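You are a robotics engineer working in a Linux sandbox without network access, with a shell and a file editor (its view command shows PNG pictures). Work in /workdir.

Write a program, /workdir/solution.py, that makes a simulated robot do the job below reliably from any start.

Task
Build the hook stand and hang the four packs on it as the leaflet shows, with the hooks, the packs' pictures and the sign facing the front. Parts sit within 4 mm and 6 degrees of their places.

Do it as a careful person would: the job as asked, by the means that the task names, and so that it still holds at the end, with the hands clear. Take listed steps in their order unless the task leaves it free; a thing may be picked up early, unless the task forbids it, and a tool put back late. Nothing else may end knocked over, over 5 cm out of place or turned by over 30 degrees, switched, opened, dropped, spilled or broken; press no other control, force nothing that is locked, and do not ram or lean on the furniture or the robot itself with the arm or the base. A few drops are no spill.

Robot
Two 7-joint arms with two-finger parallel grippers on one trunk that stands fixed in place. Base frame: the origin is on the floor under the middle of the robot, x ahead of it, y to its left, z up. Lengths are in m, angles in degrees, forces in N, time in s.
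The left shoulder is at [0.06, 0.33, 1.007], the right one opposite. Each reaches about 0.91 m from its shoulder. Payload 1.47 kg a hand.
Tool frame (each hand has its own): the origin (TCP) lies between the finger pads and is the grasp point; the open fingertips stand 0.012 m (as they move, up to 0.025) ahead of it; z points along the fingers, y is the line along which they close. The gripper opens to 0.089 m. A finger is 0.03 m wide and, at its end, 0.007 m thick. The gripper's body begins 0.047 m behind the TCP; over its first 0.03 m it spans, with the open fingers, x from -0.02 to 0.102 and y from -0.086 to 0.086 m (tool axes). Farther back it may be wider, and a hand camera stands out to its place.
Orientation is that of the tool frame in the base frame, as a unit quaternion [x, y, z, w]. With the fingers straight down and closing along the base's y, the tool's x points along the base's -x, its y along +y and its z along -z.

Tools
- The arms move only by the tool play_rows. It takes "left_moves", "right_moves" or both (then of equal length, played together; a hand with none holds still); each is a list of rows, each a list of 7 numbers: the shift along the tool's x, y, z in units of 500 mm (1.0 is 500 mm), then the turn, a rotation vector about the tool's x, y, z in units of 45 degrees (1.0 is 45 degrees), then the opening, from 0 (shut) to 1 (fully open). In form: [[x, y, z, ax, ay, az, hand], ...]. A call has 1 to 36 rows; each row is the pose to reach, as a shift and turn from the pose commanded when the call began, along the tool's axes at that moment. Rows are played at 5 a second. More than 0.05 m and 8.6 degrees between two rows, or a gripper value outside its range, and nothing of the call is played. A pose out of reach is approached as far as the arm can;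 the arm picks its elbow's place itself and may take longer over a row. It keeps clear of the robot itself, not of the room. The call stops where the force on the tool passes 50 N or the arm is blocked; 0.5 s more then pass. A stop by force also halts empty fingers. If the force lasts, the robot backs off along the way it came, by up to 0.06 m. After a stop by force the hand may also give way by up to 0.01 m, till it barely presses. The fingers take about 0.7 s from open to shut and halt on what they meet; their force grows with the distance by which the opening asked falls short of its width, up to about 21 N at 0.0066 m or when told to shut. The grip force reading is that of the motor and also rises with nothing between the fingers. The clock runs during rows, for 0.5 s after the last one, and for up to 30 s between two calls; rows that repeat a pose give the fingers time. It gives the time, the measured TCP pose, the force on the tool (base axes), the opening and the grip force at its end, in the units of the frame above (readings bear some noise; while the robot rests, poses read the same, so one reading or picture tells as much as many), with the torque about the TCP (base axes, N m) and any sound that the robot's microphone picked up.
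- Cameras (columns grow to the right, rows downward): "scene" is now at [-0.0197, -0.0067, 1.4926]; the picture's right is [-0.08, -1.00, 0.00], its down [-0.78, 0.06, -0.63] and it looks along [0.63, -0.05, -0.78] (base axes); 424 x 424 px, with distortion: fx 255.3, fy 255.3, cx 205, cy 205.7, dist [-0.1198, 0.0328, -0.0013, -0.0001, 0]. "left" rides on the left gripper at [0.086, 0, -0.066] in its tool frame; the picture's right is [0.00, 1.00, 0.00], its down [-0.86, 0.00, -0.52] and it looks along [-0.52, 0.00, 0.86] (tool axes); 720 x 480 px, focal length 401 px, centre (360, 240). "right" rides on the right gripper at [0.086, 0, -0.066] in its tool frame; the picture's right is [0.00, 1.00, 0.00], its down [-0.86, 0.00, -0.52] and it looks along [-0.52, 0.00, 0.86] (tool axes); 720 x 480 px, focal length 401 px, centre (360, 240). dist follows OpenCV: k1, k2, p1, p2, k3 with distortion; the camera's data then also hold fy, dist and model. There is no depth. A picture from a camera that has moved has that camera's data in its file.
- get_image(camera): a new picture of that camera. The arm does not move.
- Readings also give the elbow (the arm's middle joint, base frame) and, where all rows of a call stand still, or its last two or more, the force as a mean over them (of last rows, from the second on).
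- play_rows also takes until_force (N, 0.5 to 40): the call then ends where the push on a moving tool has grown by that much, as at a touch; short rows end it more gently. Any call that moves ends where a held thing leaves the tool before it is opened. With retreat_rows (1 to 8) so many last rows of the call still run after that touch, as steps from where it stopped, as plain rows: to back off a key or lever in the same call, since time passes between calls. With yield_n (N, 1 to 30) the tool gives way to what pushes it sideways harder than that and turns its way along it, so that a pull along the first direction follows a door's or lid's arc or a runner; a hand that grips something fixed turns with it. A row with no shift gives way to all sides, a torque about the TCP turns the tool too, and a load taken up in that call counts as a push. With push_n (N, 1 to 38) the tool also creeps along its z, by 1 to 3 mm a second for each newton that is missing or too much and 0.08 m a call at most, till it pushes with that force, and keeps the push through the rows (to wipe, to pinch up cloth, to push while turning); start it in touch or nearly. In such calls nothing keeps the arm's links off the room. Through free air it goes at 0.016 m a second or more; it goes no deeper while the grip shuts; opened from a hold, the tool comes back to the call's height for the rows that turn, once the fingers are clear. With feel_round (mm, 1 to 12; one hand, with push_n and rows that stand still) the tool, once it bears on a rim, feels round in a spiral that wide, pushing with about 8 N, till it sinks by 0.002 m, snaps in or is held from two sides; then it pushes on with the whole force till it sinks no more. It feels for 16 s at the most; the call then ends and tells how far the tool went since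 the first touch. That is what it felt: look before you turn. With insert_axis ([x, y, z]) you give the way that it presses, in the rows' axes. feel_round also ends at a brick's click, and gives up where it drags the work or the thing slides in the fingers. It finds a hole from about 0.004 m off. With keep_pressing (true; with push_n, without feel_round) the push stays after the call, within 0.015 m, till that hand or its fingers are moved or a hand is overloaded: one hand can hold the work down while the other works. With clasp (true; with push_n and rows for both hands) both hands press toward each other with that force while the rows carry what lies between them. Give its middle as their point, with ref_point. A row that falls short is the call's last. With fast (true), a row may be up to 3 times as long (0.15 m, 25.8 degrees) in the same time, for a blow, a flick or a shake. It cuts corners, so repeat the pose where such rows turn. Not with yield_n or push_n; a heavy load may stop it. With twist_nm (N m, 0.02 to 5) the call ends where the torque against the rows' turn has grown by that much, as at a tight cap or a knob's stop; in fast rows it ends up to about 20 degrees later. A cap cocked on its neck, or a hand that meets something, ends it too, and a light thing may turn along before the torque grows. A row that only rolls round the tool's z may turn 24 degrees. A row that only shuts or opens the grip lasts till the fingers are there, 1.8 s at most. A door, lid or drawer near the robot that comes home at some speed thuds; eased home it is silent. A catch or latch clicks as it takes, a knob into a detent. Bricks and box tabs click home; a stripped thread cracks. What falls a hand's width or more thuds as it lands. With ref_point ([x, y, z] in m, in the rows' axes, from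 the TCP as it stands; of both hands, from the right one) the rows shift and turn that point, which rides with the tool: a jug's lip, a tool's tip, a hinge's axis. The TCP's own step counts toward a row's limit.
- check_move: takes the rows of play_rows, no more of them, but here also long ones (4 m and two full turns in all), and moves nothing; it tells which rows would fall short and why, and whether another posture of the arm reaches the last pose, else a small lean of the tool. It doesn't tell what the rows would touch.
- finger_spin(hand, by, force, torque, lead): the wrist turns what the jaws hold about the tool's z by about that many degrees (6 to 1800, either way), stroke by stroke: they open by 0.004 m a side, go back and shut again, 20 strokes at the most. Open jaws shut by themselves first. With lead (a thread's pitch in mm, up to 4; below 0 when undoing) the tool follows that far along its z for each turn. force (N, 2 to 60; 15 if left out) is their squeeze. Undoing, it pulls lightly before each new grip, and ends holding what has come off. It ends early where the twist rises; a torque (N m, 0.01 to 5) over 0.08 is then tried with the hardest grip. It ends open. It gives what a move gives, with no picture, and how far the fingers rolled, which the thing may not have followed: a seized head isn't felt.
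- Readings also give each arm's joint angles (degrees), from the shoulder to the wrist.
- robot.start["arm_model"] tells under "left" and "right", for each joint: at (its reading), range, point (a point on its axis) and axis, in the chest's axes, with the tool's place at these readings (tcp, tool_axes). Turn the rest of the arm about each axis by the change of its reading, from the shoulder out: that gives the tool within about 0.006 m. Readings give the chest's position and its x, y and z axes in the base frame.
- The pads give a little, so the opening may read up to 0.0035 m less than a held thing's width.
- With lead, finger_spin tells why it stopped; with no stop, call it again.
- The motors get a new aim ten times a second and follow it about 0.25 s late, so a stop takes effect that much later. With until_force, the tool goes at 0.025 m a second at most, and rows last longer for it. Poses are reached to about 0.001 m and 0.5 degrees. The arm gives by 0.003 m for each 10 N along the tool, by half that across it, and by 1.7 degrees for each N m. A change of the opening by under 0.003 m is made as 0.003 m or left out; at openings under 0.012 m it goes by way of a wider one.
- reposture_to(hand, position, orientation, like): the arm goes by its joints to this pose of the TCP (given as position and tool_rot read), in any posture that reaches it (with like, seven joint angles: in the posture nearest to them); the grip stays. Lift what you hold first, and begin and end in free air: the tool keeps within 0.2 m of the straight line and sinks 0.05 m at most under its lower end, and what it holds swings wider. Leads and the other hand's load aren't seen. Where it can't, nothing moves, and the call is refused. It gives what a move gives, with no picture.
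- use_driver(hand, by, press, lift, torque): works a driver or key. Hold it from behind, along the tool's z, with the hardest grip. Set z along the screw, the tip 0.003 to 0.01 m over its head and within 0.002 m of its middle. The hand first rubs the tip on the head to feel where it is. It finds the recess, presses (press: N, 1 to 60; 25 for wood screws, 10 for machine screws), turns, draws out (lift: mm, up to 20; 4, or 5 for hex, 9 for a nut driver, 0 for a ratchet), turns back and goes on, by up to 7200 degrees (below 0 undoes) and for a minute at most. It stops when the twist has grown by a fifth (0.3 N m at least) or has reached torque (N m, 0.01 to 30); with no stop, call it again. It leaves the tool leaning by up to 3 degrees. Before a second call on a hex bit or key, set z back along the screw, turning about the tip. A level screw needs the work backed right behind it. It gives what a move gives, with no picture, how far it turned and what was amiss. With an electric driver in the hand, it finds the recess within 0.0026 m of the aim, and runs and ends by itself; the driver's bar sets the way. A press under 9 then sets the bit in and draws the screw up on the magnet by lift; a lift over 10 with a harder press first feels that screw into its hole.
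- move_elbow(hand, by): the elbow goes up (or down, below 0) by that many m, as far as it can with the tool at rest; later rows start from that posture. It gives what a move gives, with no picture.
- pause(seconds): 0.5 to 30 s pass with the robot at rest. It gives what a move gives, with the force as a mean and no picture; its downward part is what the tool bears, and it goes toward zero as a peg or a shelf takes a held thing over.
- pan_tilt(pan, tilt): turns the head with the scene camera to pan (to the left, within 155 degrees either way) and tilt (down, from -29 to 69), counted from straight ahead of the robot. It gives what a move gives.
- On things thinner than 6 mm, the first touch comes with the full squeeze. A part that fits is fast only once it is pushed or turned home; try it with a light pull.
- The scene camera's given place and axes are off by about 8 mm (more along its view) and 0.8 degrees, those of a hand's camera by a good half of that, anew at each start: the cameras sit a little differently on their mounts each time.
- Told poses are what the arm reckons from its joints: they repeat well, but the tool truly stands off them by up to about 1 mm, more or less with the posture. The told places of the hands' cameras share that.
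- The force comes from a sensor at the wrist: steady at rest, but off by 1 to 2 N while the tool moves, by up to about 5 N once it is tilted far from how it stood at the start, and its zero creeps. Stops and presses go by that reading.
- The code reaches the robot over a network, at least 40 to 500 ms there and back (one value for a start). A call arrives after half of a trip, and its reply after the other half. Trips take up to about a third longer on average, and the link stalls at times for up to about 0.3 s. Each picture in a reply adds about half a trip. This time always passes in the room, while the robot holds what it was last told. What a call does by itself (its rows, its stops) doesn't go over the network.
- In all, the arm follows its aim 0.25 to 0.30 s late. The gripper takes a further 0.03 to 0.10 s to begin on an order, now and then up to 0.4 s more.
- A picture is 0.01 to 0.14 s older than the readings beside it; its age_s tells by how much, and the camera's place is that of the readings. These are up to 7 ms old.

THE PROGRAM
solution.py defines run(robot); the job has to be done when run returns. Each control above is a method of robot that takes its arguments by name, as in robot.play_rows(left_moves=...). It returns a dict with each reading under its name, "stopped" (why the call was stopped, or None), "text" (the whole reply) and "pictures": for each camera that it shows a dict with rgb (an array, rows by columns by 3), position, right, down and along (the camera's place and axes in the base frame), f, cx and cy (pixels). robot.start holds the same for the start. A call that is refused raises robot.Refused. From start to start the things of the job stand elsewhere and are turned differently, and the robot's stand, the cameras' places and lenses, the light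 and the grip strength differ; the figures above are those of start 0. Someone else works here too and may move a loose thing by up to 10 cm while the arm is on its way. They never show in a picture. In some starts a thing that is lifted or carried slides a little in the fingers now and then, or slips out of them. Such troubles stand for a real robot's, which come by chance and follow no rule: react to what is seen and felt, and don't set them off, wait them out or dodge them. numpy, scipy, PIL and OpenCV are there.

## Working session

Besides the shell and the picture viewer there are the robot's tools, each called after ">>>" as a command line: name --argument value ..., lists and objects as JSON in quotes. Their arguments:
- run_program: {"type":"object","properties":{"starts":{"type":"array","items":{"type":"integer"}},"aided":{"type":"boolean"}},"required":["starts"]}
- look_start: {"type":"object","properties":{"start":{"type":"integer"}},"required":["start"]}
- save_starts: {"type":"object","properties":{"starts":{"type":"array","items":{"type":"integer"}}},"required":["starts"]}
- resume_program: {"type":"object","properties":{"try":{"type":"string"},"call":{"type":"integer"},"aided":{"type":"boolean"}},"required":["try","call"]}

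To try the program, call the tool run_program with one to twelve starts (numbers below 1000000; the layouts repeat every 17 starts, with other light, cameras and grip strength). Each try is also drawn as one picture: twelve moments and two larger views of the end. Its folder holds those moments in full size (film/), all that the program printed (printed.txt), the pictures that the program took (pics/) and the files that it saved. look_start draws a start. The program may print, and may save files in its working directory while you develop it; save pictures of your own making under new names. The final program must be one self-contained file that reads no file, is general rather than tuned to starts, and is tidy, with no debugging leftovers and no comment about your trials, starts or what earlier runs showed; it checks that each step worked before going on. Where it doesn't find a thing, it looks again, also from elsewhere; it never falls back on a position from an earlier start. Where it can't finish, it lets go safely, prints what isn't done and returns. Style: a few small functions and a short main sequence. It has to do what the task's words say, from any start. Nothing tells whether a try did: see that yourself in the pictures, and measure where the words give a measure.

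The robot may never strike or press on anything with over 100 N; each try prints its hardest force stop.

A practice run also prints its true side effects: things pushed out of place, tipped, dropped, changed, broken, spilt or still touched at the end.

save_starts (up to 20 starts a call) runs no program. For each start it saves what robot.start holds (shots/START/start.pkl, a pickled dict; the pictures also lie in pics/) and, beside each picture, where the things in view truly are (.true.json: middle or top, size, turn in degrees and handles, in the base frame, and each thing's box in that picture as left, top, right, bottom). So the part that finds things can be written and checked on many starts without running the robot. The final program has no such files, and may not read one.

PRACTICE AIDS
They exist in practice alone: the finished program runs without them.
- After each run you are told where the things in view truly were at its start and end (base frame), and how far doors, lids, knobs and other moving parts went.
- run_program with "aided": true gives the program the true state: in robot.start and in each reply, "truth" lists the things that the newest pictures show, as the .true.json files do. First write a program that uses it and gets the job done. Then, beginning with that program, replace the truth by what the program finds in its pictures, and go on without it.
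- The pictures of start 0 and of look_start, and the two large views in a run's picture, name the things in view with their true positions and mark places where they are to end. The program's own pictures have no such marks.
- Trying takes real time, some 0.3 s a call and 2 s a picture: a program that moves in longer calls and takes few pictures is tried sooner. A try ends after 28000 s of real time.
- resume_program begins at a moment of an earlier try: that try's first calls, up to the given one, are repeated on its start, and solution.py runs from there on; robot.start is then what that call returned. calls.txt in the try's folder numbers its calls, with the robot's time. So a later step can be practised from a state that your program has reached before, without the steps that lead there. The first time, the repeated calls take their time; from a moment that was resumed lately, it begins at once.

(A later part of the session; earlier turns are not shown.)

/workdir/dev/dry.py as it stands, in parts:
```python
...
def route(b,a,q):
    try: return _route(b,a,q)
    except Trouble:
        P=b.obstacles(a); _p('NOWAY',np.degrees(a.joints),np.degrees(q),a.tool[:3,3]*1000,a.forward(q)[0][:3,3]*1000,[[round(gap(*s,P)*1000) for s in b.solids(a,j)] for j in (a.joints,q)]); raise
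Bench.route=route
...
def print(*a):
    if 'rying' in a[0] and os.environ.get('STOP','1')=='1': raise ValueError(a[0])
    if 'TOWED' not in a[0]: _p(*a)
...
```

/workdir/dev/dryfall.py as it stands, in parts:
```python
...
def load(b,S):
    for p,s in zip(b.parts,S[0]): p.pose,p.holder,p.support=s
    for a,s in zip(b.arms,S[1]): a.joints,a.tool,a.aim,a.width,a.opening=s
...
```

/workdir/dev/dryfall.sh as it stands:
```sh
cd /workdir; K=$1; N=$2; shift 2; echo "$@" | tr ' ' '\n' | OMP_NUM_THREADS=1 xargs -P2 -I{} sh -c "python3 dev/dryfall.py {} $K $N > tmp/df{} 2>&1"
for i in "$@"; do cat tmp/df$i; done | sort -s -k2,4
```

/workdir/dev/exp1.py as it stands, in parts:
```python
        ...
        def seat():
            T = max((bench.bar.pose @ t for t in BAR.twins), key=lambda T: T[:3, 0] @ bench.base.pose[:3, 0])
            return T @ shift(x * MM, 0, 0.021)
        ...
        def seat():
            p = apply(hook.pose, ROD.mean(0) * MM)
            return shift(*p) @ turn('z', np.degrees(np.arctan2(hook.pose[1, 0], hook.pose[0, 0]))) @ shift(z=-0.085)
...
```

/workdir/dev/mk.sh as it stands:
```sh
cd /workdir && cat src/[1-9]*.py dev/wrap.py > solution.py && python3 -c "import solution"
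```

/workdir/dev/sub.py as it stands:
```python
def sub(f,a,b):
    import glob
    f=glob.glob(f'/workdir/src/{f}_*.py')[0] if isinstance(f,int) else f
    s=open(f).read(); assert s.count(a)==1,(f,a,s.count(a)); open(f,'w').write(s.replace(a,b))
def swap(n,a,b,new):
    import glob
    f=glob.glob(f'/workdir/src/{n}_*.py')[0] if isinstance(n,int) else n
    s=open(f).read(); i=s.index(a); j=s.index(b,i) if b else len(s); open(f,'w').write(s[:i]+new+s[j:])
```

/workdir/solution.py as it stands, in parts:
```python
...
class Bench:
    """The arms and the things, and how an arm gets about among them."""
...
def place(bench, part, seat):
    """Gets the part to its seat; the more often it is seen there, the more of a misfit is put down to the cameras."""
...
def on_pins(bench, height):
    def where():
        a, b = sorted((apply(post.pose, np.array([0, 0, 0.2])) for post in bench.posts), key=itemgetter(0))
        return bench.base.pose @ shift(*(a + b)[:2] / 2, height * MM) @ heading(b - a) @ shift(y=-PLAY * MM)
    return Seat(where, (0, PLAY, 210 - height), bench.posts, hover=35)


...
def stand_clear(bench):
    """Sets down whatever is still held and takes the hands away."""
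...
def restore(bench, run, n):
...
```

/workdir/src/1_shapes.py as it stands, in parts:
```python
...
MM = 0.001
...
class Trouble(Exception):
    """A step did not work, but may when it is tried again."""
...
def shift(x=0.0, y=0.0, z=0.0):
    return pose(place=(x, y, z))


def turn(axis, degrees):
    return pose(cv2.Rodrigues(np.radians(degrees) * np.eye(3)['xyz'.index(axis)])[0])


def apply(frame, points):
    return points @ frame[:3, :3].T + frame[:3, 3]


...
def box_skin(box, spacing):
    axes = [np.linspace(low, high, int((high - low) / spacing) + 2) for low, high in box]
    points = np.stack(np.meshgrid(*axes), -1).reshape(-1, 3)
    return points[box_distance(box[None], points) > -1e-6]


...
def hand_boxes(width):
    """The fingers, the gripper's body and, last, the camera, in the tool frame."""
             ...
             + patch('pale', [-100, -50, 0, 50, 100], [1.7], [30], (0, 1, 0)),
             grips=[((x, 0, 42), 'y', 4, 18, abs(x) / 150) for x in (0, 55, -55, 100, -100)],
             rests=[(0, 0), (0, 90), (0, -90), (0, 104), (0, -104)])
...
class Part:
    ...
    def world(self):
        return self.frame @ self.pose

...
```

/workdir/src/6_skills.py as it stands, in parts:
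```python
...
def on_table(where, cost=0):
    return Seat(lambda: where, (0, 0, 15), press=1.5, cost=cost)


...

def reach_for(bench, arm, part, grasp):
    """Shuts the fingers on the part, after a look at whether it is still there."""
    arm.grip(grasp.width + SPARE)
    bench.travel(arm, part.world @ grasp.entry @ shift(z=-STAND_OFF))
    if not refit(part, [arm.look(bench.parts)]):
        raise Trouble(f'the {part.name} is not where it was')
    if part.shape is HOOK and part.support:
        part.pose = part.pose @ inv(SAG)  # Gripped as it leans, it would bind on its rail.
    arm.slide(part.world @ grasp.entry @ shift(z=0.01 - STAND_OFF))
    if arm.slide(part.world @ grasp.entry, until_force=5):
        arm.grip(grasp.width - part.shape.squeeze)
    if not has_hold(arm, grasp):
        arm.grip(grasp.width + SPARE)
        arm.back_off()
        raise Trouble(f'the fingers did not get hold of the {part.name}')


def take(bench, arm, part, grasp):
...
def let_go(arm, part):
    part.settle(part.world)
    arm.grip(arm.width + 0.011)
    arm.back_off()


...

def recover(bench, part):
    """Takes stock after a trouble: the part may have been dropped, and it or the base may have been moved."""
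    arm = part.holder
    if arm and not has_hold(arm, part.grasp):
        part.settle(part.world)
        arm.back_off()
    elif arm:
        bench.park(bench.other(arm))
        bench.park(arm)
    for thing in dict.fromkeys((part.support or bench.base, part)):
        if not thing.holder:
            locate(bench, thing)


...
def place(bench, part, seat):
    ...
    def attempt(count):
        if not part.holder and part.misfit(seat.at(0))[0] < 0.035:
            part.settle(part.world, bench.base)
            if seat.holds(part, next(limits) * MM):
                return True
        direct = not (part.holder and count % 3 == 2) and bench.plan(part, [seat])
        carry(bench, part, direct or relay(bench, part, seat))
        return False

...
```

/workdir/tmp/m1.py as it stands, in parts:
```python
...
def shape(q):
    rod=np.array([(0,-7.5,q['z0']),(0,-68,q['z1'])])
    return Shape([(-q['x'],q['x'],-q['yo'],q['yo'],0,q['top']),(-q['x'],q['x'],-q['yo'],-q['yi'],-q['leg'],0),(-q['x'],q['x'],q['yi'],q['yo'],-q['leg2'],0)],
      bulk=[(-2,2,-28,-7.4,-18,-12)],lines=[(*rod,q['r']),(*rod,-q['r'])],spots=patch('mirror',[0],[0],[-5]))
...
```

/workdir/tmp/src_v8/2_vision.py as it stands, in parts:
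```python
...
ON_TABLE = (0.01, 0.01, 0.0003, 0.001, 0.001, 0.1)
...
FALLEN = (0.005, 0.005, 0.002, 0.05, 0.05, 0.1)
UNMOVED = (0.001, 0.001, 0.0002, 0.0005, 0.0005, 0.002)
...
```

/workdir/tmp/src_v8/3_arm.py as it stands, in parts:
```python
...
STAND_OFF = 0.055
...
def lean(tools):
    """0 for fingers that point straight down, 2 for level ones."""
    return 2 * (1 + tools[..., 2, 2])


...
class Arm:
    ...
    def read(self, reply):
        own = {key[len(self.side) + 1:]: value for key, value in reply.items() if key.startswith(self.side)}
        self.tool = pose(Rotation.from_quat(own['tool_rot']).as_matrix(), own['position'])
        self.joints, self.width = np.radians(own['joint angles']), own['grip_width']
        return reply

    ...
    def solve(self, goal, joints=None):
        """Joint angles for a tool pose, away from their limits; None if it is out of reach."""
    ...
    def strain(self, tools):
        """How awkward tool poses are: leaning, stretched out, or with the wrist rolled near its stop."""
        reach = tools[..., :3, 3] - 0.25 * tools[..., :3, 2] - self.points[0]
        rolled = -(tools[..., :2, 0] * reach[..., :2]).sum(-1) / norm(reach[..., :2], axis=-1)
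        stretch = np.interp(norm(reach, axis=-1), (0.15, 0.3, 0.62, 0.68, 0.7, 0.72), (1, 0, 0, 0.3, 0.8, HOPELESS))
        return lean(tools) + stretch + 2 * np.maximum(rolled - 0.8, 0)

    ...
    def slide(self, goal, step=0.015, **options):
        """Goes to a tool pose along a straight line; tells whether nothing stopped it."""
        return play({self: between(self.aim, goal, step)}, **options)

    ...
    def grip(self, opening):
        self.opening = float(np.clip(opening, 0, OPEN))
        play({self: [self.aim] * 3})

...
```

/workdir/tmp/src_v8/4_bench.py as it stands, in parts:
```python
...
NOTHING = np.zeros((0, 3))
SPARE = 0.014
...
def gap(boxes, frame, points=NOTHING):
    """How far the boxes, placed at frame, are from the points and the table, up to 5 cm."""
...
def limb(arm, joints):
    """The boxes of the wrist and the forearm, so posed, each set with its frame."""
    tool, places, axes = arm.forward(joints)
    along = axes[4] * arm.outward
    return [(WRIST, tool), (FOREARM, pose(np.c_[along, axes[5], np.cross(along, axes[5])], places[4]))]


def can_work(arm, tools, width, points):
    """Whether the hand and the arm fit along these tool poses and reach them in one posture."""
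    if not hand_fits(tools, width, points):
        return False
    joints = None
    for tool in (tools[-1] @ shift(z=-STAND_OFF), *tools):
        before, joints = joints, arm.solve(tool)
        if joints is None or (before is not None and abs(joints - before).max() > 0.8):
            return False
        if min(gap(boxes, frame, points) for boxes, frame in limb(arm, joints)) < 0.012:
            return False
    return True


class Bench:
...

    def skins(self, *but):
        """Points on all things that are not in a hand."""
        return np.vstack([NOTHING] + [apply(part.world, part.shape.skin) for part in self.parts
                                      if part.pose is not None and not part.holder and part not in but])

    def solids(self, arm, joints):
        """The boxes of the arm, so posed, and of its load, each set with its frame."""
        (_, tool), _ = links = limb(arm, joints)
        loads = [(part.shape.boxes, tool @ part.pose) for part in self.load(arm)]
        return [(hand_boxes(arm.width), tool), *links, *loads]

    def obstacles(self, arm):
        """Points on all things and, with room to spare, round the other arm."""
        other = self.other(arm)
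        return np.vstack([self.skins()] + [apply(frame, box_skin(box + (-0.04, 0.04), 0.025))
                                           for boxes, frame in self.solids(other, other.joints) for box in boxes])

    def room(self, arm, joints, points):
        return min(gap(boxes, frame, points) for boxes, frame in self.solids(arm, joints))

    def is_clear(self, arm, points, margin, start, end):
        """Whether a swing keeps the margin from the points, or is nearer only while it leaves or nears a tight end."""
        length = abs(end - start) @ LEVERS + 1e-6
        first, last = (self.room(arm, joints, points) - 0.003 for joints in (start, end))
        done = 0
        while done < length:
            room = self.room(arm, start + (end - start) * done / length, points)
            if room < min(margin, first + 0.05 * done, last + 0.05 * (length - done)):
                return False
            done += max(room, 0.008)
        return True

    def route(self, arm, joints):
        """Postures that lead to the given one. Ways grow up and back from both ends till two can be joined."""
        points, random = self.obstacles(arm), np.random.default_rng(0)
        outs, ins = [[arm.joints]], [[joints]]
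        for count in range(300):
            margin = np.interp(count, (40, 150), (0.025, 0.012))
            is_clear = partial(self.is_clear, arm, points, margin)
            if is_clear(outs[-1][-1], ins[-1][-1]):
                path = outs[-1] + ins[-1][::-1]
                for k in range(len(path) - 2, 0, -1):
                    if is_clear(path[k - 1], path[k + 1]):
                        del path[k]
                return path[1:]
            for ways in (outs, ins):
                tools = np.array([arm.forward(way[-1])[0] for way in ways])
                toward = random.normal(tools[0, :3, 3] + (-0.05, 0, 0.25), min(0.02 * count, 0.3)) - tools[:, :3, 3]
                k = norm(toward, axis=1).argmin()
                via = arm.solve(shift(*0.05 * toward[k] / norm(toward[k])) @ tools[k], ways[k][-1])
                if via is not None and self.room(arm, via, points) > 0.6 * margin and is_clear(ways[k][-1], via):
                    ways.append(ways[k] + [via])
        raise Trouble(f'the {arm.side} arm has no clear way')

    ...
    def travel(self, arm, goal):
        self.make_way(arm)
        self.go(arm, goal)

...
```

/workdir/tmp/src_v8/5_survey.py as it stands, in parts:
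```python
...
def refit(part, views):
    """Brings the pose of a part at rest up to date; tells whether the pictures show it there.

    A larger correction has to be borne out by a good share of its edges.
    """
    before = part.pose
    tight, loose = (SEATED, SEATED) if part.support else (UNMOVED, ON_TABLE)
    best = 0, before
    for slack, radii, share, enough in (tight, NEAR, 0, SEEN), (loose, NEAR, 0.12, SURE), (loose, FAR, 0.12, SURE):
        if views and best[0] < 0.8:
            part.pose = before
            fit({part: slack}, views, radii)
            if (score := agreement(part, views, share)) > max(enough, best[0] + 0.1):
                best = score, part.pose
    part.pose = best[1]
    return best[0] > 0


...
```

```bash
cd /workdir && cat > tmp/st.py <<'E'
import glob,re,collections
n=0; C=collections.Counter(); rows=[]
for f in sorted(glob.glob('runs/0[12]*_start*/printed.txt')):
    L=open(f).read().splitlines()
    if any('DROP' in l for l in L) or not any('TOW' in l for l in L): continue
    n+=1; last=None; ev=[]; lift=0
    for l in L:
        m=re.match(r'#(\d+) PLAN (\w+)',l)
        if m: last=m.group(2); 
        m=re.match(r"\s+#(\d+) play_rows \w+ \{'until_force': 10",l)
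        if m: lift=int(m.group(1))
        m=re.match(r"\s+#(\d+) (\w+).*held thing left",l)
        if m and (not ev or int(m.group(1))>ev[-1][1]+3): ev.append((last,int(m.group(1)),int(m.group(1))-lift))
    if ev: print(f.split('/')[1],[(a,c) for a,b,c in ev],[l[:10] for l in L if 'RESULT' in l or 'Stopped' in l])
print(n)
E
python3 tmp/st.py; cat src/2_vision.py | sed -n 1,175p
```

```text
016_start13 [('cross', 3)] ['RESULT BAD']
016_start21 [('base', 18)] ['RESULT BAD']
020_start3 [('red', 1)] ['RESULT OK ']
021_start16 [('hook', 2)] ['Stopped: t', 'RESULT BAD']
024_start24 [('hook', 7)] ['RESULT BAD']
024_start32 [('base', 42)] ['RESULT OK ']
025_start37 [('cross', 0), ('hook', 2)] ['Stopped: t', 'RESULT BAD']
025_start38 [('base', 17)] ['RESULT OK ']
025_start45 [('cross', 0)] ['RESULT BAD']
026_start51 [('yellow', 2), ('yellow', 2)] ['RESULT BAD']
026_start54 [('yellow', 1)] ['RESULT OK ']
026_start59 [('sign', 0)] ['RESULT OK ']
026_start60 [('hook', 3)] ['Stopped: t', 'RESULT BAD']
027_start103 [('cross', 3), ('post', 2)] ['Stopped: t']
027_start105 [('red', 1)] []
027_start109 [('post', 2)] []
68


# ---------------------------------------------------------------- seeing

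# How far a fit expects a pose to be off: shifts (m), then turns (rad), in the axes that carry it.
ON_TABLE = (0.01, 0.01, 0.0003, 0.001, 0.001, 0.1)
SEATED = (0.001, 0.001, 0.0004, 0.01, 0.01, 0.02)
FALLEN = (0.005, 0.005, 0.002, 0.05, 0.05, 0.1)
UNMOVED = (0.001, 0.001, 0.0002, 0.0005, 0.0005, 0.002)
GRIPPED = (0.0002, 0.0001, 0.0002, 0.002, 0.002, 0.002)
SLID = (0.0006, 0.0002, 0.001, 0.003, 0.02, 0.003)
FIXED = (1e-6,) * 6
MOUNTED = (0.006,) * 3 + (0.012,) * 3
SWAYING = (0.001,) * 3 + (0.003,) * 3
# Within how many pixels the rounds of a fit look for edges.
NEAR, MEDIUM, FAR = (6, 4, 3, 2.5), (8, 5, 3, 2.5), (16, 10, 6, 4, 3)
ROUND_A_BOX = [0, 1, 3, 2, 0, 4, 5, 1, 5, 7, 3, 7, 6, 2, 6, 4]


def camera_pose(picture):
    axes = np.array([picture['right'], picture['down'], picture['along']]).T
    return pose(Rotation.from_matrix(axes).as_matrix(), picture['position'])


class View:
    """One picture of a hand's camera, with the parts that may hide each other in it."""

    def __init__(self, arm, picture, parts):
        self.arm, self.parts, self.width = arm, parts, arm.width
        self.tool, self.mount = camera_pose(picture) @ inv(arm.told_mount), np.eye(4)
        self.focal, self.centre = picture['f'], np.array([picture['cx'], picture['cy']]) - 0.5
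        self.image = cv2.GaussianBlur(np.float32(picture['rgb']), (0, 0), 0.7)

    @property
    def camera(self):
        return self.tool @ self.arm.mount @ self.mount

    @cached_property
    def colours(self):
        """For each of the COLOURS, which pixels may be of it."""
        hsv = cv2.cvtColor(self.image / self.arm.grey, cv2.COLOR_RGB2HSV)
        hsv[..., 0] = (hsv[..., 0] + 35) % 360 - 35
        return np.array([cv2.inRange(hsv, ranges[::2], ranges[1::2]) > 0 for ranges in COLOURS.values()])

    @cached_property
    def edge_distance(self):
        """For eight directions, each pixel's distance to an edge that faces that way."""
        dx, dy = cv2.Sobel(self.image, -1, 1, 0), cv2.Sobel(self.image, -1, 0, 1)
        facing = np.arctan2(2 * (dx * dy).sum(2), (dx * dx - dy * dy).sum(2)) / 2
        edges = cv2.Canny(np.uint8(self.image), 14, 28, L2gradient=True) > 0
        return np.array([cv2.distanceTransform(np.uint8(~edges | (abs(np.sin(facing - k * np.pi / 8)) > 0.35)),
                                               cv2.DIST_L2, 3) for k in range(8)])

    def carrier(self, part):
        """From the frame that the part's pose is given in to the camera's."""
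        return inv(self.arm.mount) if part.holder is self.arm else inv(self.camera) @ part.frame

    def pixels(self, points):
        return points[..., :2] / np.maximum(points[..., 2:], 1e-3) * self.focal + self.centre

    def lookup(self, points):
        """The rows and columns of points in the camera's frame, and which are in the picture."""
        exact = np.rint(self.pixels(points)).astype(int)
        inside = np.clip(exact, 3, np.array(self.image.shape[1::-1]) - 4)
        return inside[..., 1], inside[..., 0], (inside == exact).all(-1)

    def visible(self, points, blockers):
        """Which points are in the picture and, if any blockers are given, not behind them or the fingers."""
        seen = self.lookup(points)[2]
        solids = [(part.shape.opaque, inv(self.carrier(part) @ part.pose))
                  for part in blockers if part.pose is not None]
        solids += [(hand_boxes(part.holder.width), inv(self.carrier(part)))
                   for part in blockers if part.holder not in (None, self.arm)]
        if blockers:
            solids.append((hand_boxes(self.width + 0.002)[:9] + np.array([-0.5, 0.5]) * MM, self.arm.mount))
        for boxes, frame in solids:
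            seen[seen] = ~hidden(boxes, apply(frame, points[seen]), frame[:3, 3])
        return seen

    def model_edges(self, part, blockers, every=1):
        """The part's edge points in sight, in the camera's frame, and their normals in the picture."""
        frame, edges = self.carrier(part) @ part.pose, part.shape.edges[::every]
        points = apply(frame, edges[:, :3])
        side = np.cross(points, edges[:, 3:6] @ frame[:3, :3].T)
        length = norm(side, axis=1, keepdims=True) + 1e-12
        points = points + edges[:, 6:] * side / length
        seen = self.visible(points, [] if part.shape is PADS else blockers)
        seen &= length[:, 0] > 0.2 * norm(points, axis=1)
        return points[seen], side[seen, :2] / norm(side[seen, :2], axis=1, keepdims=True)

    def model_spots(self, part, blockers):
        frame, spots = self.carrier(part) @ part.pose, part.shape.spots
        points = apply(frame, spots[:, :3])
        toward = -(spots[:, 3:6] @ frame[:3, :3].T * points).sum(1) / norm(points, axis=1)
        seen = self.visible(points, [other for other in blockers if other is not part])
        seen &= (toward > 0.2) | ~spots[:, 3:6].any(1)
        return points[seen], spots[seen, 6].astype(int)

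    def unexplained(self, known):
        """Which pixels are near a strong edge that is none of the known parts'."""
        edges = cv2.Canny(np.uint8(self.image), 30, 60, L2gradient=True)
        for part in known:
            for box in part.shape.boxes:
                corners = apply(self.carrier(part) @ part.pose, np.array(list(product(*box))))
                if corners[:, 2].min() > 0.02:
                    cv2.polylines(edges, [np.int32(self.pixels(corners[ROUND_A_BOX]))], False, 0, 7)
        return cv2.blur(edges, (21, 21)) > 8

    def edge_offsets(self, points, normals, radius):
        """How many pixels along its normal each point is from an edge of the picture (nan: none)."""
        steps = np.arange(-radius - 1, radius + 1.1, 0.5)
        lines = self.pixels(points)[:, None] + normals[:, None] * steps[:, None]
        tangents = normals[:, None, ::-1] * (1, -1)
        a, b, c = (cv2.remap(self.image, np.float32(lines + tangents * k), None, cv2.INTER_CUBIC,
                             borderMode=cv2.BORDER_REPLICATE) for k in (-1.5, 0, 1.5))
        profile = (a + b + c) / 3
        slope = norm(profile[:, 2:] - profile[:, :-2], axis=2)
        before, at, after = slope[:, :-2], slope[:, 1:-1], slope[:, 2:]
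        peaks = (at > before) & (at >= after) & (at > 3.5) & (at > norm(c - a, axis=2)[:, 2:-2] / 2)
        offsets = steps[2:-2] + (after - before) / np.maximum(8 * at - 4 * (before + after), 1e-6)
        merit = peaks * np.minimum(at, 4 * radius) * np.exp(-(steps[2:-2] / radius) ** 2)
        return np.where(peaks.any(1), offsets[np.arange(len(points)), merit.argmax(1)], np.nan)


def edge_equations(part, view, radius):
    """The edges' offsets, and how they change as the part and as the camera shift and turn."""
    points, normals = view.model_edges(part, view.parts)
    offsets = view.edge_offsets(points, normals, radius) if len(points) else np.zeros(0)
    found = np.isfinite(offsets)
    points, normals, depth = points[found], normals[found], points[found, 2:]
    slope = np.c_[normals, -(normals * points[:, :2] / depth).sum(1)] * view.focal / depth
    carrier = view.carrier(part)
    lever = points - apply(carrier, pivot(part))
    by_part = np.c_[slope @ carrier[:3, :3], np.cross(lever, slope) @ carrier[:3, :3]]
    return offsets[found], by_part, -np.c_[slope, np.cross(points, slope)]


def pivot(part):
    return np.array([0, 0, 0.01]) if part.holder else part.pose[:3, 3]


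def nudge(step, about=np.zeros(3)):
    return shift(*(about + step[:3])) @ pose(cv2.Rodrigues(step[3:])[0]) @ shift(*-about)


def fit(slack, views, radii=NEAR):
    """Moves the keys of slack (parts, and arms or views for their cameras) till models and pictures agree."""
    slots = {key: slice(6 * k, 6 * k + 6) for k, key in enumerate(slack)}
    scale = np.concatenate(list(slack.values()))
    moved = np.zeros(len(scale))
    for radius in radii:
        blocks = []
        for part, view in product((key for key in slack if isinstance(key, Part)), views):
            if part.shape is PADS and part.holder is not view.arm:
                continue
            offsets, by_part, by_camera = edge_equations(part, view, radius)
            block = np.zeros((len(offsets), len(scale) + 1))
            block[:, slots[part]], block[:, -1] = by_part, offsets
            for owner in slots.keys() & ({view.arm} if part.holder is view.arm else {view.arm, view}):
                block[:, slots[owner]] = by_camera
            blocks.append(block)
        slopes, offsets = np.vstack(blocks)[:, :-1] * scale, np.vstack(blocks)[:, -1]
        step = np.zeros(len(scale))
        for tolerance in radius * np.geomspace(1, 0.25, 6):
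            weights = (1 + ((offsets - slopes @ step) / tolerance) ** 2) ** -2 / (radius / 2) ** 2
            step = np.linalg.solve(slopes.T * weights @ slopes + np.eye(len(scale)),
                                   slopes.T @ (weights * offsets) - moved)
        moved += step
        for key, slot in slots.items():
            if isinstance(key, Part):
                key.pose = nudge((step * scale)[slot], pivot(key)) @ key.pose
            else:
                key.mount = key.mount @ nudge((step * scale)[slot])
```

```bash
cd /workdir && sed -n '176,$p' src/2_vision.py; grep -v '^ *$' runs/027_start103/printed.txt | sed 's/play_rows //; s/until_force/uf/; s/  */ /g' | cut -c1-170 | grep -n -A16 'PLAN sign' | head -30; grep -h -A4 'PLAN sign' runs/027_start10[01]/printed.txt | grep "force': 10" | cut -c1-150
```

```text
def edge_hits(part, view):
    """For each of the part's edge points in sight, whether the picture has an edge there."""
    points, normals = view.model_edges(part, view.parts)
    if not len(points):
        return []
    return list(abs(view.edge_offsets(points, normals, 2.5)) < np.maximum(1.3, 0.5 * MM * view.focal / points[:, 2]))


def agreement(part, views, share=0.0):
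    """From 0 to 1, how well the pictures bear out at least that share of the part's edges, and its colours.

    Colours do not count in the shade of a hand that holds the part.
    """
    edges, spots = [hit for view in views for hit in edge_hits(part, view)], []
    for view in () if part.holder else views:
        points, colours = view.model_spots(part, view.parts)
        spots.extend(view.colours[(colours, *view.lookup(points)[:2])])
    return sum(edges) / max(len(edges), share * len(part.shape.edges), 25) * (sum(spots) + 2) / (len(spots) + 2)


def aligned(view, known):
    """The view, with its camera's pose corrected by the known parts."""
    fit({view: SWAYING, **dict.fromkeys(known, FIXED)}, [view], MEDIUM)
    return view


def others(part, view):
    return [other for other in view.parts if other is not part and other.pose is not None]


def is_possible(part, where, view):
    """Whether the part, at that pose, is outside all other things."""
    return all(box_distance(other.shape.boxes, apply(inv(other.world) @ where, part.shape.edges[:, :3])).min() > -2.5 * MM
               for other in others(part, view))


def best_fit(part, views, slack, starts, share=0.0):
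    """Fits the part from each of the poses, the likeliest first, and keeps the best; gives its agreement."""
    best = 0, part.pose
    for part.pose in starts:
        fit({part: slack}, views, MEDIUM)
        score = agreement(part, views, share)
        if score > best[0] + 0.02 and (slack is not FALLEN or is_possible(part, part.pose, views[0])):
            best = score, part.pose
    part.pose = best[1]
    return best[0]


def lead_places(part, view, mask, height, wanted):
    """Wanted places at that height where the part's leading spot may be, in tiles of 10 cm."""
    rays = np.c_[(np.c_[columns, rows] - view.centre) / view.focal, np.ones(len(rows))] @ view.camera[:3, :3].T
    rays = rays[rays[:, 2] < -0.05]
    places = view.camera[:2, 3] + rays[:, :2] * (height - view.camera[2, 3]) / rays[:, 2:]
    cells = np.unique(np.rint(places / 0.004) @ (1, 1j)) * 0.004
    places = np.c_[cells.real, cells.imag, np.full(len(cells), height)]
    places = places[wanted(places)]
    places = places[view.visible(apply(inv(view.camera), places + (0, 0, 0.012)), others(part, view))]
    tiles = np.rint(places[:, :2] / 0.1) @ (1, 1j)
    return [places[tiles == tile] for tile in np.unique(tiles)]


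def best_place(part, view, turned, places):
    """Of the places for the leading spot, the one where the part, so turned, looks most likely."""
    part.pose = shift(*(places.mean(0) - apply(turned, part.shape.spots[0, :3]))) @ turned
    points, normals = view.model_edges(part, [part], 1 + len(part.shape.edges) // 150)
    spots, colours = view.model_spots(part, [])
    if len(points) < 20:
        return 0, part.pose
    moves = ((places - places.mean(0)) @ view.camera[:3, :3])[:, None]
    rows, columns, inside = view.lookup(spots + moves)
    colour = ((view.colours[colours, rows, columns] & inside).sum(1) + 1) / (len(spots) + 1)
    facing = np.rint(np.arctan2(normals[:, 1], normals[:, 0]) * 8 / np.pi).astype(int) % 8
    rows, columns, inside = view.lookup(points + moves)
    miss = view.edge_distance[facing, rows, columns] * points[:, 2] / view.focal
    score = colour * (inside * np.maximum(1 - miss / 0.008, 0)).mean(1)
    return score.max(), shift(*(places[score.argmax()] - places.mean(0))) @ part.pose


def around(middle, reach):
    return lambda places: (abs(places[:, :2] - middle[:2]) < reach).all(1)


def likely_poses(part, view, rests, wanted, swing):
    """Scores and poses of the part at the table's height, the best first; those beside a better one count less."""
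    shape, guesses = part.shape, []
    mask = view.colours[int(shape.spots[0, 6])] & (len(rests) == 1 or view.unexplained(others(part, view)))
    for rest in rests:
        step = np.clip(0.8 / norm(np.ptp(apply(rest, shape.edges[:, :3])[:, :2], axis=0)), 4, 12)
        for places in lead_places(part, view, mask, apply(rest, shape.spots[0, :3])[2], wanted):
            tile = [best_place(part, view, turn('z', yaw) @ rest, places) for yaw in np.arange(-swing, swing, step)]
            guesses += [(score * 0.96 ** rank, where) for rank, (score, where) in enumerate(best_first(tile))]
    return best_first(guesses)


def best_first(guesses):
    return sorted(guesses, key=itemgetter(0), reverse=True)


def raised(part, views, score, where):
    """A guess, moved up the last picture's line of sight till it is possible and the first picture bears it out."""
    spot = apply(where, part.shape.spots[0, :3])
    sight = views[-1].camera[:3, 3] - spot
    lifts = np.outer(np.arange(0, 0.045, 0.002), sight / sight[2])
    lifts = lifts[max((k for k in range(0, len(lifts), 2) if not is_possible(part, shift(*lifts[k]) @ where, views[0])), default=0):]
    second, where = best_place(part, views[0], where, spot + lifts[:None if len(views) > 1 else 3])
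    return score * second, where


def search(part, views, rests, wanted, swing=180):
    """Puts the part at the wanted place where it agrees best with the pictures; gives the agreement.

    rests are the ways in which it may lie; each is tried in the last picture at all headings within swing degrees.
    With several rests it is taken for a fallen thing, which may lie on another.
    """
    if len(rests) > 1:
        guesses = [raised(part, views, *guess) for guess in likely_poses(part, views[-1], rests, wanted, swing)[:40]]
        guesses, slack, share = best_first(guesses)[:24], FALLEN, 0.33 * len(views)
    else:
        guesses = likely_poses(part, views[-1], rests, wanted, min(swing, 180 / len(part.shape.twins)))
        guesses, slack, share = guesses[:10], ON_TABLE, 0.33
    poses = [where for _, where in guesses]
    return best_fit(part, views, slack, poses + [where @ turn('z', 180) for where in poses[:2]], share)
292:#511 PLAN sign left w 4 at [-1.1 0. 48.5] tilt -10 cam [-1. 0. -0.2] cost 0.0 cpu 112
293- v517 fit sign moved [-0. 0. -0.][ 0. 0. -0.] agree 0.03 UNSEEN
294-Trying again: the sign is not where it was.
295-#517 LOCATE base
296- v525 best base 2 0.81 [620.1 148.4 765.7] cpu 113
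297- v525 fit post 1 moved [ 0.1 -0.4 -0.1][ 0.5 0.1 -0. ] agree 0.84 
298- v525 fit post 2 moved [ 0.3 0.3 -0.1][-0.3 0.4 -0. ] agree 0.92 
299- v525 fit cross bar moved [1. 1.6 0.2][-0.9 0.4 -0.2] agree 0.82 
300- v525 fit hook 1 moved [-0.2 -1.2 0. ][0.4 0.2 0.6] agree 0.76 
301- v525 fit hook 2 moved [-0.6 0.7 0.6][0.3 0.1 0.5] agree 0.83 
302- v525 fit hook 3 moved [-0.4 -0.5 0.3][ 0.9 -0.1 -0.3] agree 0.88 
303- v525 fit hook 4 moved [ 0.9 -1.1 0.2][ 0.4 -0.1 -1. ] agree 0.77 
304- v525 fit red pack moved [-0.3 2.1 -0.5][ 1.6 -0.3 -0.3] agree 0.89 
305- v525 fit yellow pack moved [-0.2 1.1 -0.3][ 0.4 0.1 -0.3] agree 0.80 
306- v525 fit green pack moved [-0.4 2.7 -0.2][1.5 0.1 0.5] agree 0.83 
307- v525 fit purple pack moved [ 0.2 -0.1 -0.8][ 0.1 0.3 -0.1] agree 0.76 
308- #525 located, moved [ 1. -1.5 -0.2][-0. 0. 0.1] 
  #41 play_rows left {'until_force': 10} f [-0.2  0.2 -0.6] w 4.0 T [-5. -2.  0.]  
  #467 play_rows left {'until_force': 10} f [ 0.2  0.4 -1.4] w 4.0 T [-4.  6.  1.]  
  #402 play_rows left {'until_force': 10} f [ 0.  -0.1 -1.3] w 4.0 T [4. 0. 0.]  
```

```bash
cd /workdir && cat dev/ov.py; grep -v '^ *$' runs/027_start103/printed.txt | sed 's/play_rows //; s/until_force/uf/; s/  */ /g' | cut -c1-170 | sed -n '309,330p' | grep -i 'sign\|located'; python3 - <<'E'
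import pickle,glob,numpy as np
np.set_printoptions(precision=3,suppress=True)
F=sorted(glob.glob('/workdir/runs/027_start103/v*.pkl')); print([f[-7:-4] for f in F[-6:]])
for f in F[-1],F[-5],F[-9]:
    D=pickle.load(open(f,'rb')); print([T[2] for n,T,h,s in D['parts'] if n=='sign'])
E
```

```text
import cv2,sys,glob,numpy as np,os
# usage: run n[:cx,cy] ...   (crop centre in 720x480 upright coords -> 2x crop)
if os.path.exists('/workdir/tmp/a.png'): os.remove('/workdir/tmp/a.png')
d=glob.glob(f'/workdir/runs/{sys.argv[1]}*')[0]; T=[]
for a in sys.argv[2:]:
    n,*c=a.split(':'); im=cv2.imread(f'{d}/ov{int(n):03d}.jpg')
    if c: x,y=[int(v)*2 for v in c[0].split(',')]; im=cv2.copyMakeBorder(im,200,200,300,300,0)[y:y+400,x:x+600]
    else: im=cv2.resize(im,(600,400),interpolation=cv2.INTER_AREA)
    im=im.copy(); cv2.putText(im,n,(5,390),0,.6,(0,0,255),2); T.append(im)
w=min(len(T),2 if len(T)<=4 else 3)
while len(T)%w: T.append(T[0]*0)
cv2.imwrite('/workdir/tmp/a.png',np.vstack([np.hstack(T[i:i+w]) for i in range(0,len(T),w)]))
#525 LOCATE sign
 v533 best sign 2 0.16 [453.9 32.7 766.8] cpu 114
 v530 best sign 2 0.86 [427.4 21.7 748.3] cpu 118
 #533 located, moved [-5. 1.6 15.8][-104.3 -9.8 7.3] 
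Trying again: no grasp takes the sign toward its place.
 #541 located, moved [-0.5 0.2 -0.7][-0. 0. -0.1] 
#541 LOCATE sign
 v549 best sign 2 0.92 [427.2 21.5 748.3] cpu 122
 #549 located, moved [-0.1 -0.1 0.2][-0.1 0.1 -0.1] 
['674', '677', '682', '685', '690', '693']
[array([ 0.005, -0.968, -0.253,  0.756])]
[array([ 0.005, -0.967, -0.254,  0.756])]
[array([ 0.005, -0.968, -0.252,  0.756])]
```

```bash
cd /workdir && python3 dev/ov.py 027_start103 690 693
```

```text
(no output)
```

View /workdir/tmp/a.png

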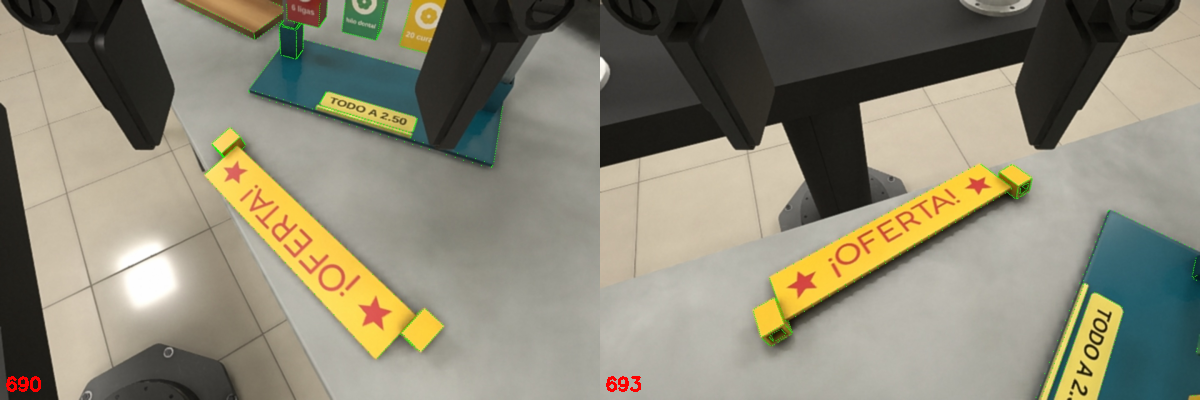

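```bash
cd /workdir && rm -rf tmp/src_v9 && cp -r src tmp/src_v9 && cat > tmp/e.py <<'E'
exec(open('dev/sub.py').read())
sub(1,"""             grips=[((x, 0, 42), 'y', 4, 18, abs(x) / 150) for x in (0, 55, -55, 100, -100)],""",
"""             grips=[*(((x, 0, 42), 'y', 4, 18, abs(x) / 150) for x in (0, 55, -55, 100, -100)),
                    *(((x, 0, 14), 'z', 28, past, 1) for x in (143, -143) for past in (3.5, 0))],""")
sub(4,"""def can_work(arm""",'''def padded(solids):
    """Points round the sets of boxes, with room to spare."""
    return [apply(frame, box_skin(box + (-0.04, 0.04), 0.025)) for boxes, frame in solids for box in boxes]


def can_work(arm''')
swap(4,'''        """Points on all things and, with''','''    def room(''','''        """Points on all things and round the other arm."""
        other = self.other(arm)
        return np.vstack([self.skins(), *padded(self.solids(other, other.joints))])

''')
sub(5,"(UNMOVED, ON_TABLE)\n","(UNMOVED, FALLEN if part.holder else ON_TABLE)\n")
sub(6,"""    reach_for(bench, arm, part, grasp)
    before, support""","""    reach_for(bench, arm, part, grasp)
    if part.holder:
        let_go(part.holder, part)
    before, support""")
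sub(6,"def recover(bench",'''def meeting(bench, part):
    """A plan to hold the part out in the air, and the grasp by which the other hand can take it there."""
    options = []
    for height, yaw, tilt in product((0.95, 1.05), range(0, 360, 45), (0, 45, -45)):
        where = shift(0.45, 0, height) @ turn('z', yaw) @ turn('x', tilt)
        if plan := bench.plan(part, [on_table(where)]):
            taker, joints = bench.other(plan.arm), plan.arm.solve(where @ plan.grasp.tool)
            points = np.vstack([bench.skins(part), *padded(bench.solids(plan.arm, joints)[:3])])
            options += [(plan.cost + lean(grasp.tool) + taker.strain(where @ grasp.tool), plan, taker, grasp, points)
                        for grasp in part.shape.grasps if not grasp.cost]
    for _, plan, taker, grasp, points in sorted(options, key=itemgetter(0)):
        tool = plan.seat.where() @ grasp.tool
        if can_work(taker, [tool @ shift(z=-2 * STAND_OFF), tool], grasp.width, points):
            return plan, grasp
    raise Trouble(f'the hands find no way to pass the {part.name} between them')


def hand_over(bench, part):
    """Lifts a part however it lies, and passes it to the other hand for a proper grasp."""
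    plan, grasp = meeting(bench, part)
    taker = bench.other(plan.arm)
    if not part.holder:
        take(bench, plan.arm, part, plan.grasp)
    bench.travel(plan.arm, plan.seat.where() @ inv(part.pose))
    taker.grip(grasp.width + SPARE)
    bench.travel(taker, part.world @ grasp.tool @ shift(z=-2 * STAND_OFF))
    taker.slide(part.world @ grasp.tool @ shift(z=-STAND_OFF))
    take(bench, taker, part, grasp)


def recover(bench''')
sub(6,"""        direct = not (part""","""        if part is bench.sign and part.world[2, 2] < 0.5:
            hand_over(bench, part)
        direct = not (part""")
E
python3 tmp/e.py && sh dev/mk.sh && timeout 550 sh dev/dryfall.sh sign 2 1 9 3 11
```

```text
NOWAY [  24.   12.   -0.  124.    0.   44. -126.] [ 13.  18.   0.  83.   0.  79. 139.] [499. 132. 846.] [ 613.  206. 1034.] [[10, 50, 50, -2], [50, 50, 50, 35]]
NOWAY [  41.   19.    0.  116.   -0.   44. -141.] [ 51.  -9.   0. 142. -62.   5. -24.] [453.  -6. 828.] [345. -97. 975.] [[28, 50, 50, 16], [50, 50, 50, 33]]
NOWAY [ 15.  18.   0. 153. -30. -42.   6.] [   2.    8.    0.  109.   56.   66. -106.] [ 500. -103.  844.] [ 591. -152. 1031.] [[11, 50, 50, -1], [50, 50, 50, 35]]
NOWAY [ 25.  61.  -0.  46.  20.  73. -35.] [ 23.  22.   0.  77.  -9.  86. 122.] [676.  32. 846.] [ 591. -146. 1033.] [[5, 50, 50, -2], [50, 50, 50, 35]]
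NOWAY [ 34.  40.   0.  79.  -9.  66. -53.] [  6.   5.  -0. 102.   8.  66. 130.] [592.  13. 846.] [ 586.  243. 1033.] [[8, 50, 50, -2], [50, 50, 50, 35]]
NOWAY [ 39. -50.  -0. 150.  36.  47.  26.] [-43. -29.   0. 122.  -0.  87. -43.] [ 294.   43. 1113.] [ 300.  550. 1100.] [[-5, 50, 50], [50, 50, 50]]
NOWAY [ 55. -22.   0. 149. -41.  11. 138.] [-43. -29.  -0. 122.   0.  87. -43.] [ 318.  -70. 1014.] [ 300.  550. 1100.] [[-5, 50, 50], [50, 50, 50]]
NOWAY [ 55. -22.   0. 149. -41.  11. -42.] [-43. -29.  -0. 122.   0.  87. -43.] [ 318.  -70. 1014.] [ 300.  550. 1100.] [[-5, 50, 50], [50, 50, 50]]
NOWAY [ 55. -22.  -0. 149. -41.  11. 138.] [-43. -29.  -0. 122.  -0.  87. -43.] [ 318.  -70. 1014.] [ 300.  550. 1100.] [[-5, 50, 50], [50, 50, 50]]
NOWAY [ 55. -22.  -0. 149. -41.  11. -42.] [-42. -29.  -0. 122.  -0.  87. -42.] [ 318.   70. 1014.] [ 300. -550. 1100.] [[-5, 50, 50], [50, 50, 50]]
NOWAY [ 63.  51.   0.  75. -47.  96. 137.] [   3.   -3.    0.  125.   66.   71. -117.] [465.  50. 843.] [ 501. -116. 1030.] [[7, 50, 50, -2], [50, 50, 50, 35]]
NOWAY [ 63. -19.  -0. 143. -58.  27. -21.] [-43. -29.  -0. 122.   0.  87. -43.] [ 309.  -80. 1013.] [ 300.  550. 1100.] [[-5, 50, 50], [50, 50, 50]]
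NOWAY [ 9. 57.  0. 56. 19. 66. 37.] [ 13.  27.  -0.  84.  20. 110. 107.] [ 747. -156.  831.] [ 455. -147.  975.] [[32, 50, 50, 4], [40, 50, 50, 39]]
NOWAY [12. 43.  0. 76. -2. 75. 82.] [ 26.  -5.  -0. 135.  66.  15.  11.] [ 638. -216.  831.] [ 547. -105.  975.] [[3, 50, 50, 9], [17, 50, 50, 18]]
1 sign rest 0 [593 114] 89  l10@-101 FAIL the left arm has no clear way. 15s
1 sign rest 0 [546 159] 30  l0@-55 FAIL the left arm has no clear way. 16s
9 sign rest 0 [515 -42] 299  r60@-106 FAIL the right arm has no clear way. 18s
9 sign rest 0 [559  84] 84  l20@57 ok 5s
3 sign rest 0 [ 565 -415] 239  r0@-0 ok 1s
3 sign rest 0 [ 637 -219] 9  r10@56 ok 3s
11 sign rest 0 [615 -45] 53  r19@99 FAIL the right arm has no clear way. 16s
11 sign rest 0 [580 -35] 220  r50@105 FAIL the right arm has no clear way. 15s
1 sign rest 1 [509 115] 112  l0@-143 r46@1 l10@-1 ok 14s
1 sign rest 1 [524  16] 330  l0@-143 r45@-0 l10@-1 ok 10s
9 sign rest 1 [485  17] 301  l10@-147 r45@-0 ok 14s
9 sign rest 1 [490 -39] 143  r0@143 l45@-0 ok 18s
3 sign rest 1 [ 544 -296] 107  r0@143 l45@-0 FAIL the right arm has no clear way. 17s
3 sign rest 1 [ 594 -284] 7  r0@-143 l45@-0 ok 9s
11 sign rest 1 [594 -26] 358  l0@-143 FAIL the left arm has no clear way. 19s
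11 sign rest 1 [520  21] 358  l0@-143 r45@-0 ok 23s
1 sign rest 2 [473 108] 277  l0@143 r45@-0 FAIL the left arm has no clear way. 21s
1 sign rest 2 [617 170] 207  l0@143 r45@-0 FAIL the left arm has no clear way. 29s
9 sign rest 2 [497 -28] 355  r0@-143 l45@-0 ok 14s
9 sign rest 2 [478 -70] 77  r10@-147 l45@-0 ok 18s
3 sign rest 2 [581 -90] 237  r0@143 l46@1 ok 16s
3 sign rest 2 [ 541 -377] 100  r0@-143 l45@-0 ok 7s
11 sign rest 2 [428  53] 99  l0@143 r45@-0 ok 5s
11 sign rest 2 [409  83] 103  l0@143 r45@-0 ok 5s
1 sign rest 3 [622 115] 304  r17@147 l46@-1 ok 14s
1 sign rest 3 [678 125] 53  l17@-147 r45@-0 FAIL the left arm has no clear way. 27s
9 sign rest 3 [434  99] 80  l6@-143 r45@-0 FAIL the left arm has no clear way. 20s
9 sign rest 3 [553 -56] 86  r17@-147 l46@1 ok 15s
3 sign rest 3 [623 -77] 324  r17@147 FAIL the right arm has no clear way. 21s
3 sign rest 3 [ 595 -287] 161  r14@143 l45@-0 ok 15s
11 sign rest 3 [595 -78] 111  r14@-143 FAIL the right arm has no clear way. 24s
11 sign rest 3 [515 -17] 249  r14@143 l45@-0 r10@1 ok 15s
1 sign rest 4 [487  76] 297  l14@-143 r46@-1 l10@-1 ok 15s
1 sign rest 4 [605 113] 284  r24@150 l45@-0 ok 13s
9 sign rest 4 [476  47] 113  l14@143 r45@-0 ok 11s
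9 sign rest 4 [372  66] 278  l14@-143 r46@-1 ok 10s
3 sign rest 4 [ 624 -361] 69  r14@-143 l45@-0 ok 8s
3 sign rest 4 [ 604 -140] 171  l17@147 r45@-0 FAIL the left arm has no clear way. 30s
11 sign rest 4 [412  52] 99  l14@143 r45@-0 ok 6s
11 sign rest 4 [416  66] 89  r14@-143 l45@-0 r10@1 ok 11s
```

```bash
cd /workdir && cat > tmp/e.py <<'E'
exec(open('dev/sub.py').read())
swap(4,"def padded(","def can_work(arm",'''def halo(arm, joints):
    """Points round the hand and the arm, so posed, with room to spare."""
    (_, tool), _ = links = limb(arm, joints)
    return np.vstack([apply(frame, box_skin(box + (-0.04, 0.04), 0.025))
                      for boxes, frame in [(hand_boxes(arm.width), tool), *links] for box in boxes])


''')
swap(4,'''    def skins(self''','''    def is_clear(''','''    def skins(self, *but):
        """Points on all things but these."""
        return np.vstack([NOTHING] + [apply(part.world, part.shape.skin) for part in self.parts
                                      if part.pose is not None and part not in but])

    def obstacles(self, arm):
        other = self.other(arm)
        return np.vstack([self.skins(*self.load(arm)), halo(other, other.joints)])

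    def room(self, arm, joints, points):
        """How far the arm, so posed, and its load are from the points and the table."""
        (_, tool), _ = links = limb(arm, joints)
        loads = [(part.shape.boxes, tool @ part.pose) for part in self.load(arm)]
        return min(gap(boxes, frame, points) for boxes, frame in [(hand_boxes(arm.width), tool), *links, *loads])

''')
sub(4,"""                if via is not None and self.room(arm, via, points) > 0.6 * margin and is_clear(ways[k][-1], via):""",
"""                least = min(0.6 * margin, self.room(arm, ways[k][-1], points) + MM)
                if via is not None and self.room(arm, via, points) > least and is_clear(ways[k][-1], via):""")
sub(6,"""            taker, joints = bench.other(plan.arm), plan.arm.solve(where @ plan.grasp.tool)
            points = np.vstack([bench.skins(part), *padded(bench.solids(plan.arm, joints)[:3])])
""","""            taker = bench.other(plan.arm)
            points = np.vstack([bench.skins(part), halo(plan.arm, plan.arm.solve(where @ plan.grasp.tool))])
""")
sub(6,"""        tool = plan.seat.where() @ grasp.tool
        if can_work(taker, [tool @ shift(z=-2 * STAND_OFF), tool], grasp.width, points):""","""        tool = plan.seat.where() @ grasp.tool
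        if can_work(taker, [shift(z=0.05) @ tool, tool], grasp.width, points):""")
swap(6,"    taker = bench.other(plan.arm)\n    if not part.holder","def recover(",'''    if not part.holder:
        take(bench, plan.arm, part, plan.grasp)
    bench.travel(plan.arm, plan.seat.where() @ inv(part.pose))
    take(bench, bench.other(plan.arm), part, grasp)


''')
E
python3 tmp/e.py && grep -n 'solids\|skins(' src/*.py | cut -c1-140; sed -i 's/\[\[round(gap(\*s,P)\*1000) for s in b.solids(a,j)\] for j/[round(b.room(a,j,P)*1000) for j/' dev/dry.py; sh dev/mk.sh && timeout 550 sh dev/dryfall.sh sign 2 1 9 3 11 | grep -v ' ok '
```

```text
src/2_vision.py:70:        solids = [(part.shape.opaque, inv(self.carrier(part) @ part.pose))
src/2_vision.py:72:        solids += [(hand_boxes(part.holder.width), inv(self.carrier(part)))
src/2_vision.py:75:            solids.append((hand_boxes(self.width + 0.002)[:9] + np.array([-0.5, 0.5]) * MM, self.arm.mount))
src/2_vision.py:76:        for boxes, frame in solids:
src/4_bench.py:86:    def skins(self, *but):
src/4_bench.py:93:        return np.vstack([self.skins(*self.load(arm)), halo(other, other.joints)])
src/4_bench.py:162:        start, points = part.world, self.skins(part)
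src/6_skills.py:164:    points = np.vstack([bench.skins(part, bench.leaflet), *keep_out])[:, :2]
src/6_skills.py:177:    points, way = bench.skins(part), np.array([seat.at(seat.hover), seat.at(0)])
src/6_skills.py:214:            points = np.vstack([bench.skins(part), halo(plan.arm, plan.arm.solve(where @ plan.grasp.tool))])
src/7_stand.py:77:            points = bench.skins(bench.base, *things)
src/7_stand.py:85:    hold = tow_grasp(bench, x, towed(base.pose, x, goal), bench.skins(base))
NOWAY [  41.   19.    0.  116.   -0.   44. -141.] [ 51.  -9.   0. 142. -62.   5. -24.] [453.  -6. 828.] [345. -97. 975.] [16, 33]
NOWAY [ 15.  18.   0. 153. -30. -42.   6.] [   2.    8.    0.  109.   56.   66. -106.] [ 500. -103.  844.] [ 591. -152. 1031.] [-1, 35]
NOWAY [ 25.  61.  -0.  46.  20.  73. -35.] [ 23.  22.   0.  77.  -9.  86. 122.] [676.  32. 846.] [ 591. -146. 1033.] [-2, 35]
NOWAY [ 63.  51.   0.  75. -47.  96. 137.] [   3.   -3.    0.  125.   66.   71. -117.] [465.  50. 843.] [ 501. -116. 1030.] [-2, 35]
NOWAY [ 9. 57.  0. 56. 19. 66. 37.] [ 13.  27.  -0.  84.  20. 110. 107.] [ 747. -156.  831.] [ 455. -147.  975.] [4, 39]
NOWAY [12. 43.  0. 76. -2. 75. 82.] [ 26.  -5.  -0. 135.  66.  15.  11.] [ 638. -216.  831.] [ 547. -105.  975.] [3, 17]
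9 sign rest 0 [515 -42] 299  r60@-106 FAIL the right arm has no clear way. 22s
11 sign rest 0 [615 -45] 53  r19@99 FAIL the right arm has no clear way. 18s
11 sign rest 0 [580 -35] 220  r50@105 FAIL the right arm has no clear way. 17s
11 sign rest 1 [594 -26] 358  l0@-143 FAIL the left arm has no clear way. 22s
3 sign rest 3 [623 -77] 324  r17@147 FAIL the right arm has no clear way. 24s
11 sign rest 3 [595 -78] 111  r14@-143 FAIL the right arm has no clear way. 29s
```

```bash
cd /workdir && ls dev; grep -l restore dev/* tmp/*.py; tail -8 runs/027_start103/calls.txt; grep -n '^53[2-5] ' runs/027_start103/calls.txt
```

```text
crop.py
dims.py
dry.py
dry.sh
dryfall.py
dryfall.sh
exp1.py
exp1b.py
exp2.py
found.py
held.py
hist.py
inject.py
layouts.py
lib0.py
lib1.py
measure.py
mk.sh
mont.py
off.py
ortho.py
ov.py
packs.py
res.sh
rf.py
slides.py
st.py
sub.py
sv.py
t_col.py
t_feas.py
t_survey.py
tl.sh
tr.sh
why.py
wrap.py
x.sh
dev/exp1b.py
dev/wrap.py
tmp/old_solution.py
689 1053.5 s pause
690 1053.6 s get_image
691 1056.4 s reposture_to
692 1057.5 s pause
693 1057.6 s get_image
694 1063.2 s reposture_to
695 1064.3 s pan_tilt
696 1064.4 s get_image
532:532 833.5 s pause
533:533 833.6 s get_image
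534:534 842.1 s play_rows
535:535 843.3 s play_rows
```

```bash
cd /workdir && cat > tmp/res1.py <<'E'

def _run(robot):
    b = Bench(robot); restore(b, '027_start103', 549)
    place(b, b.sign, on_pins(b, 190)); stand_clear(b)
E
sh dev/mk.sh && cat tmp/res1.py >> solution.py
```

```text
(no output)
```

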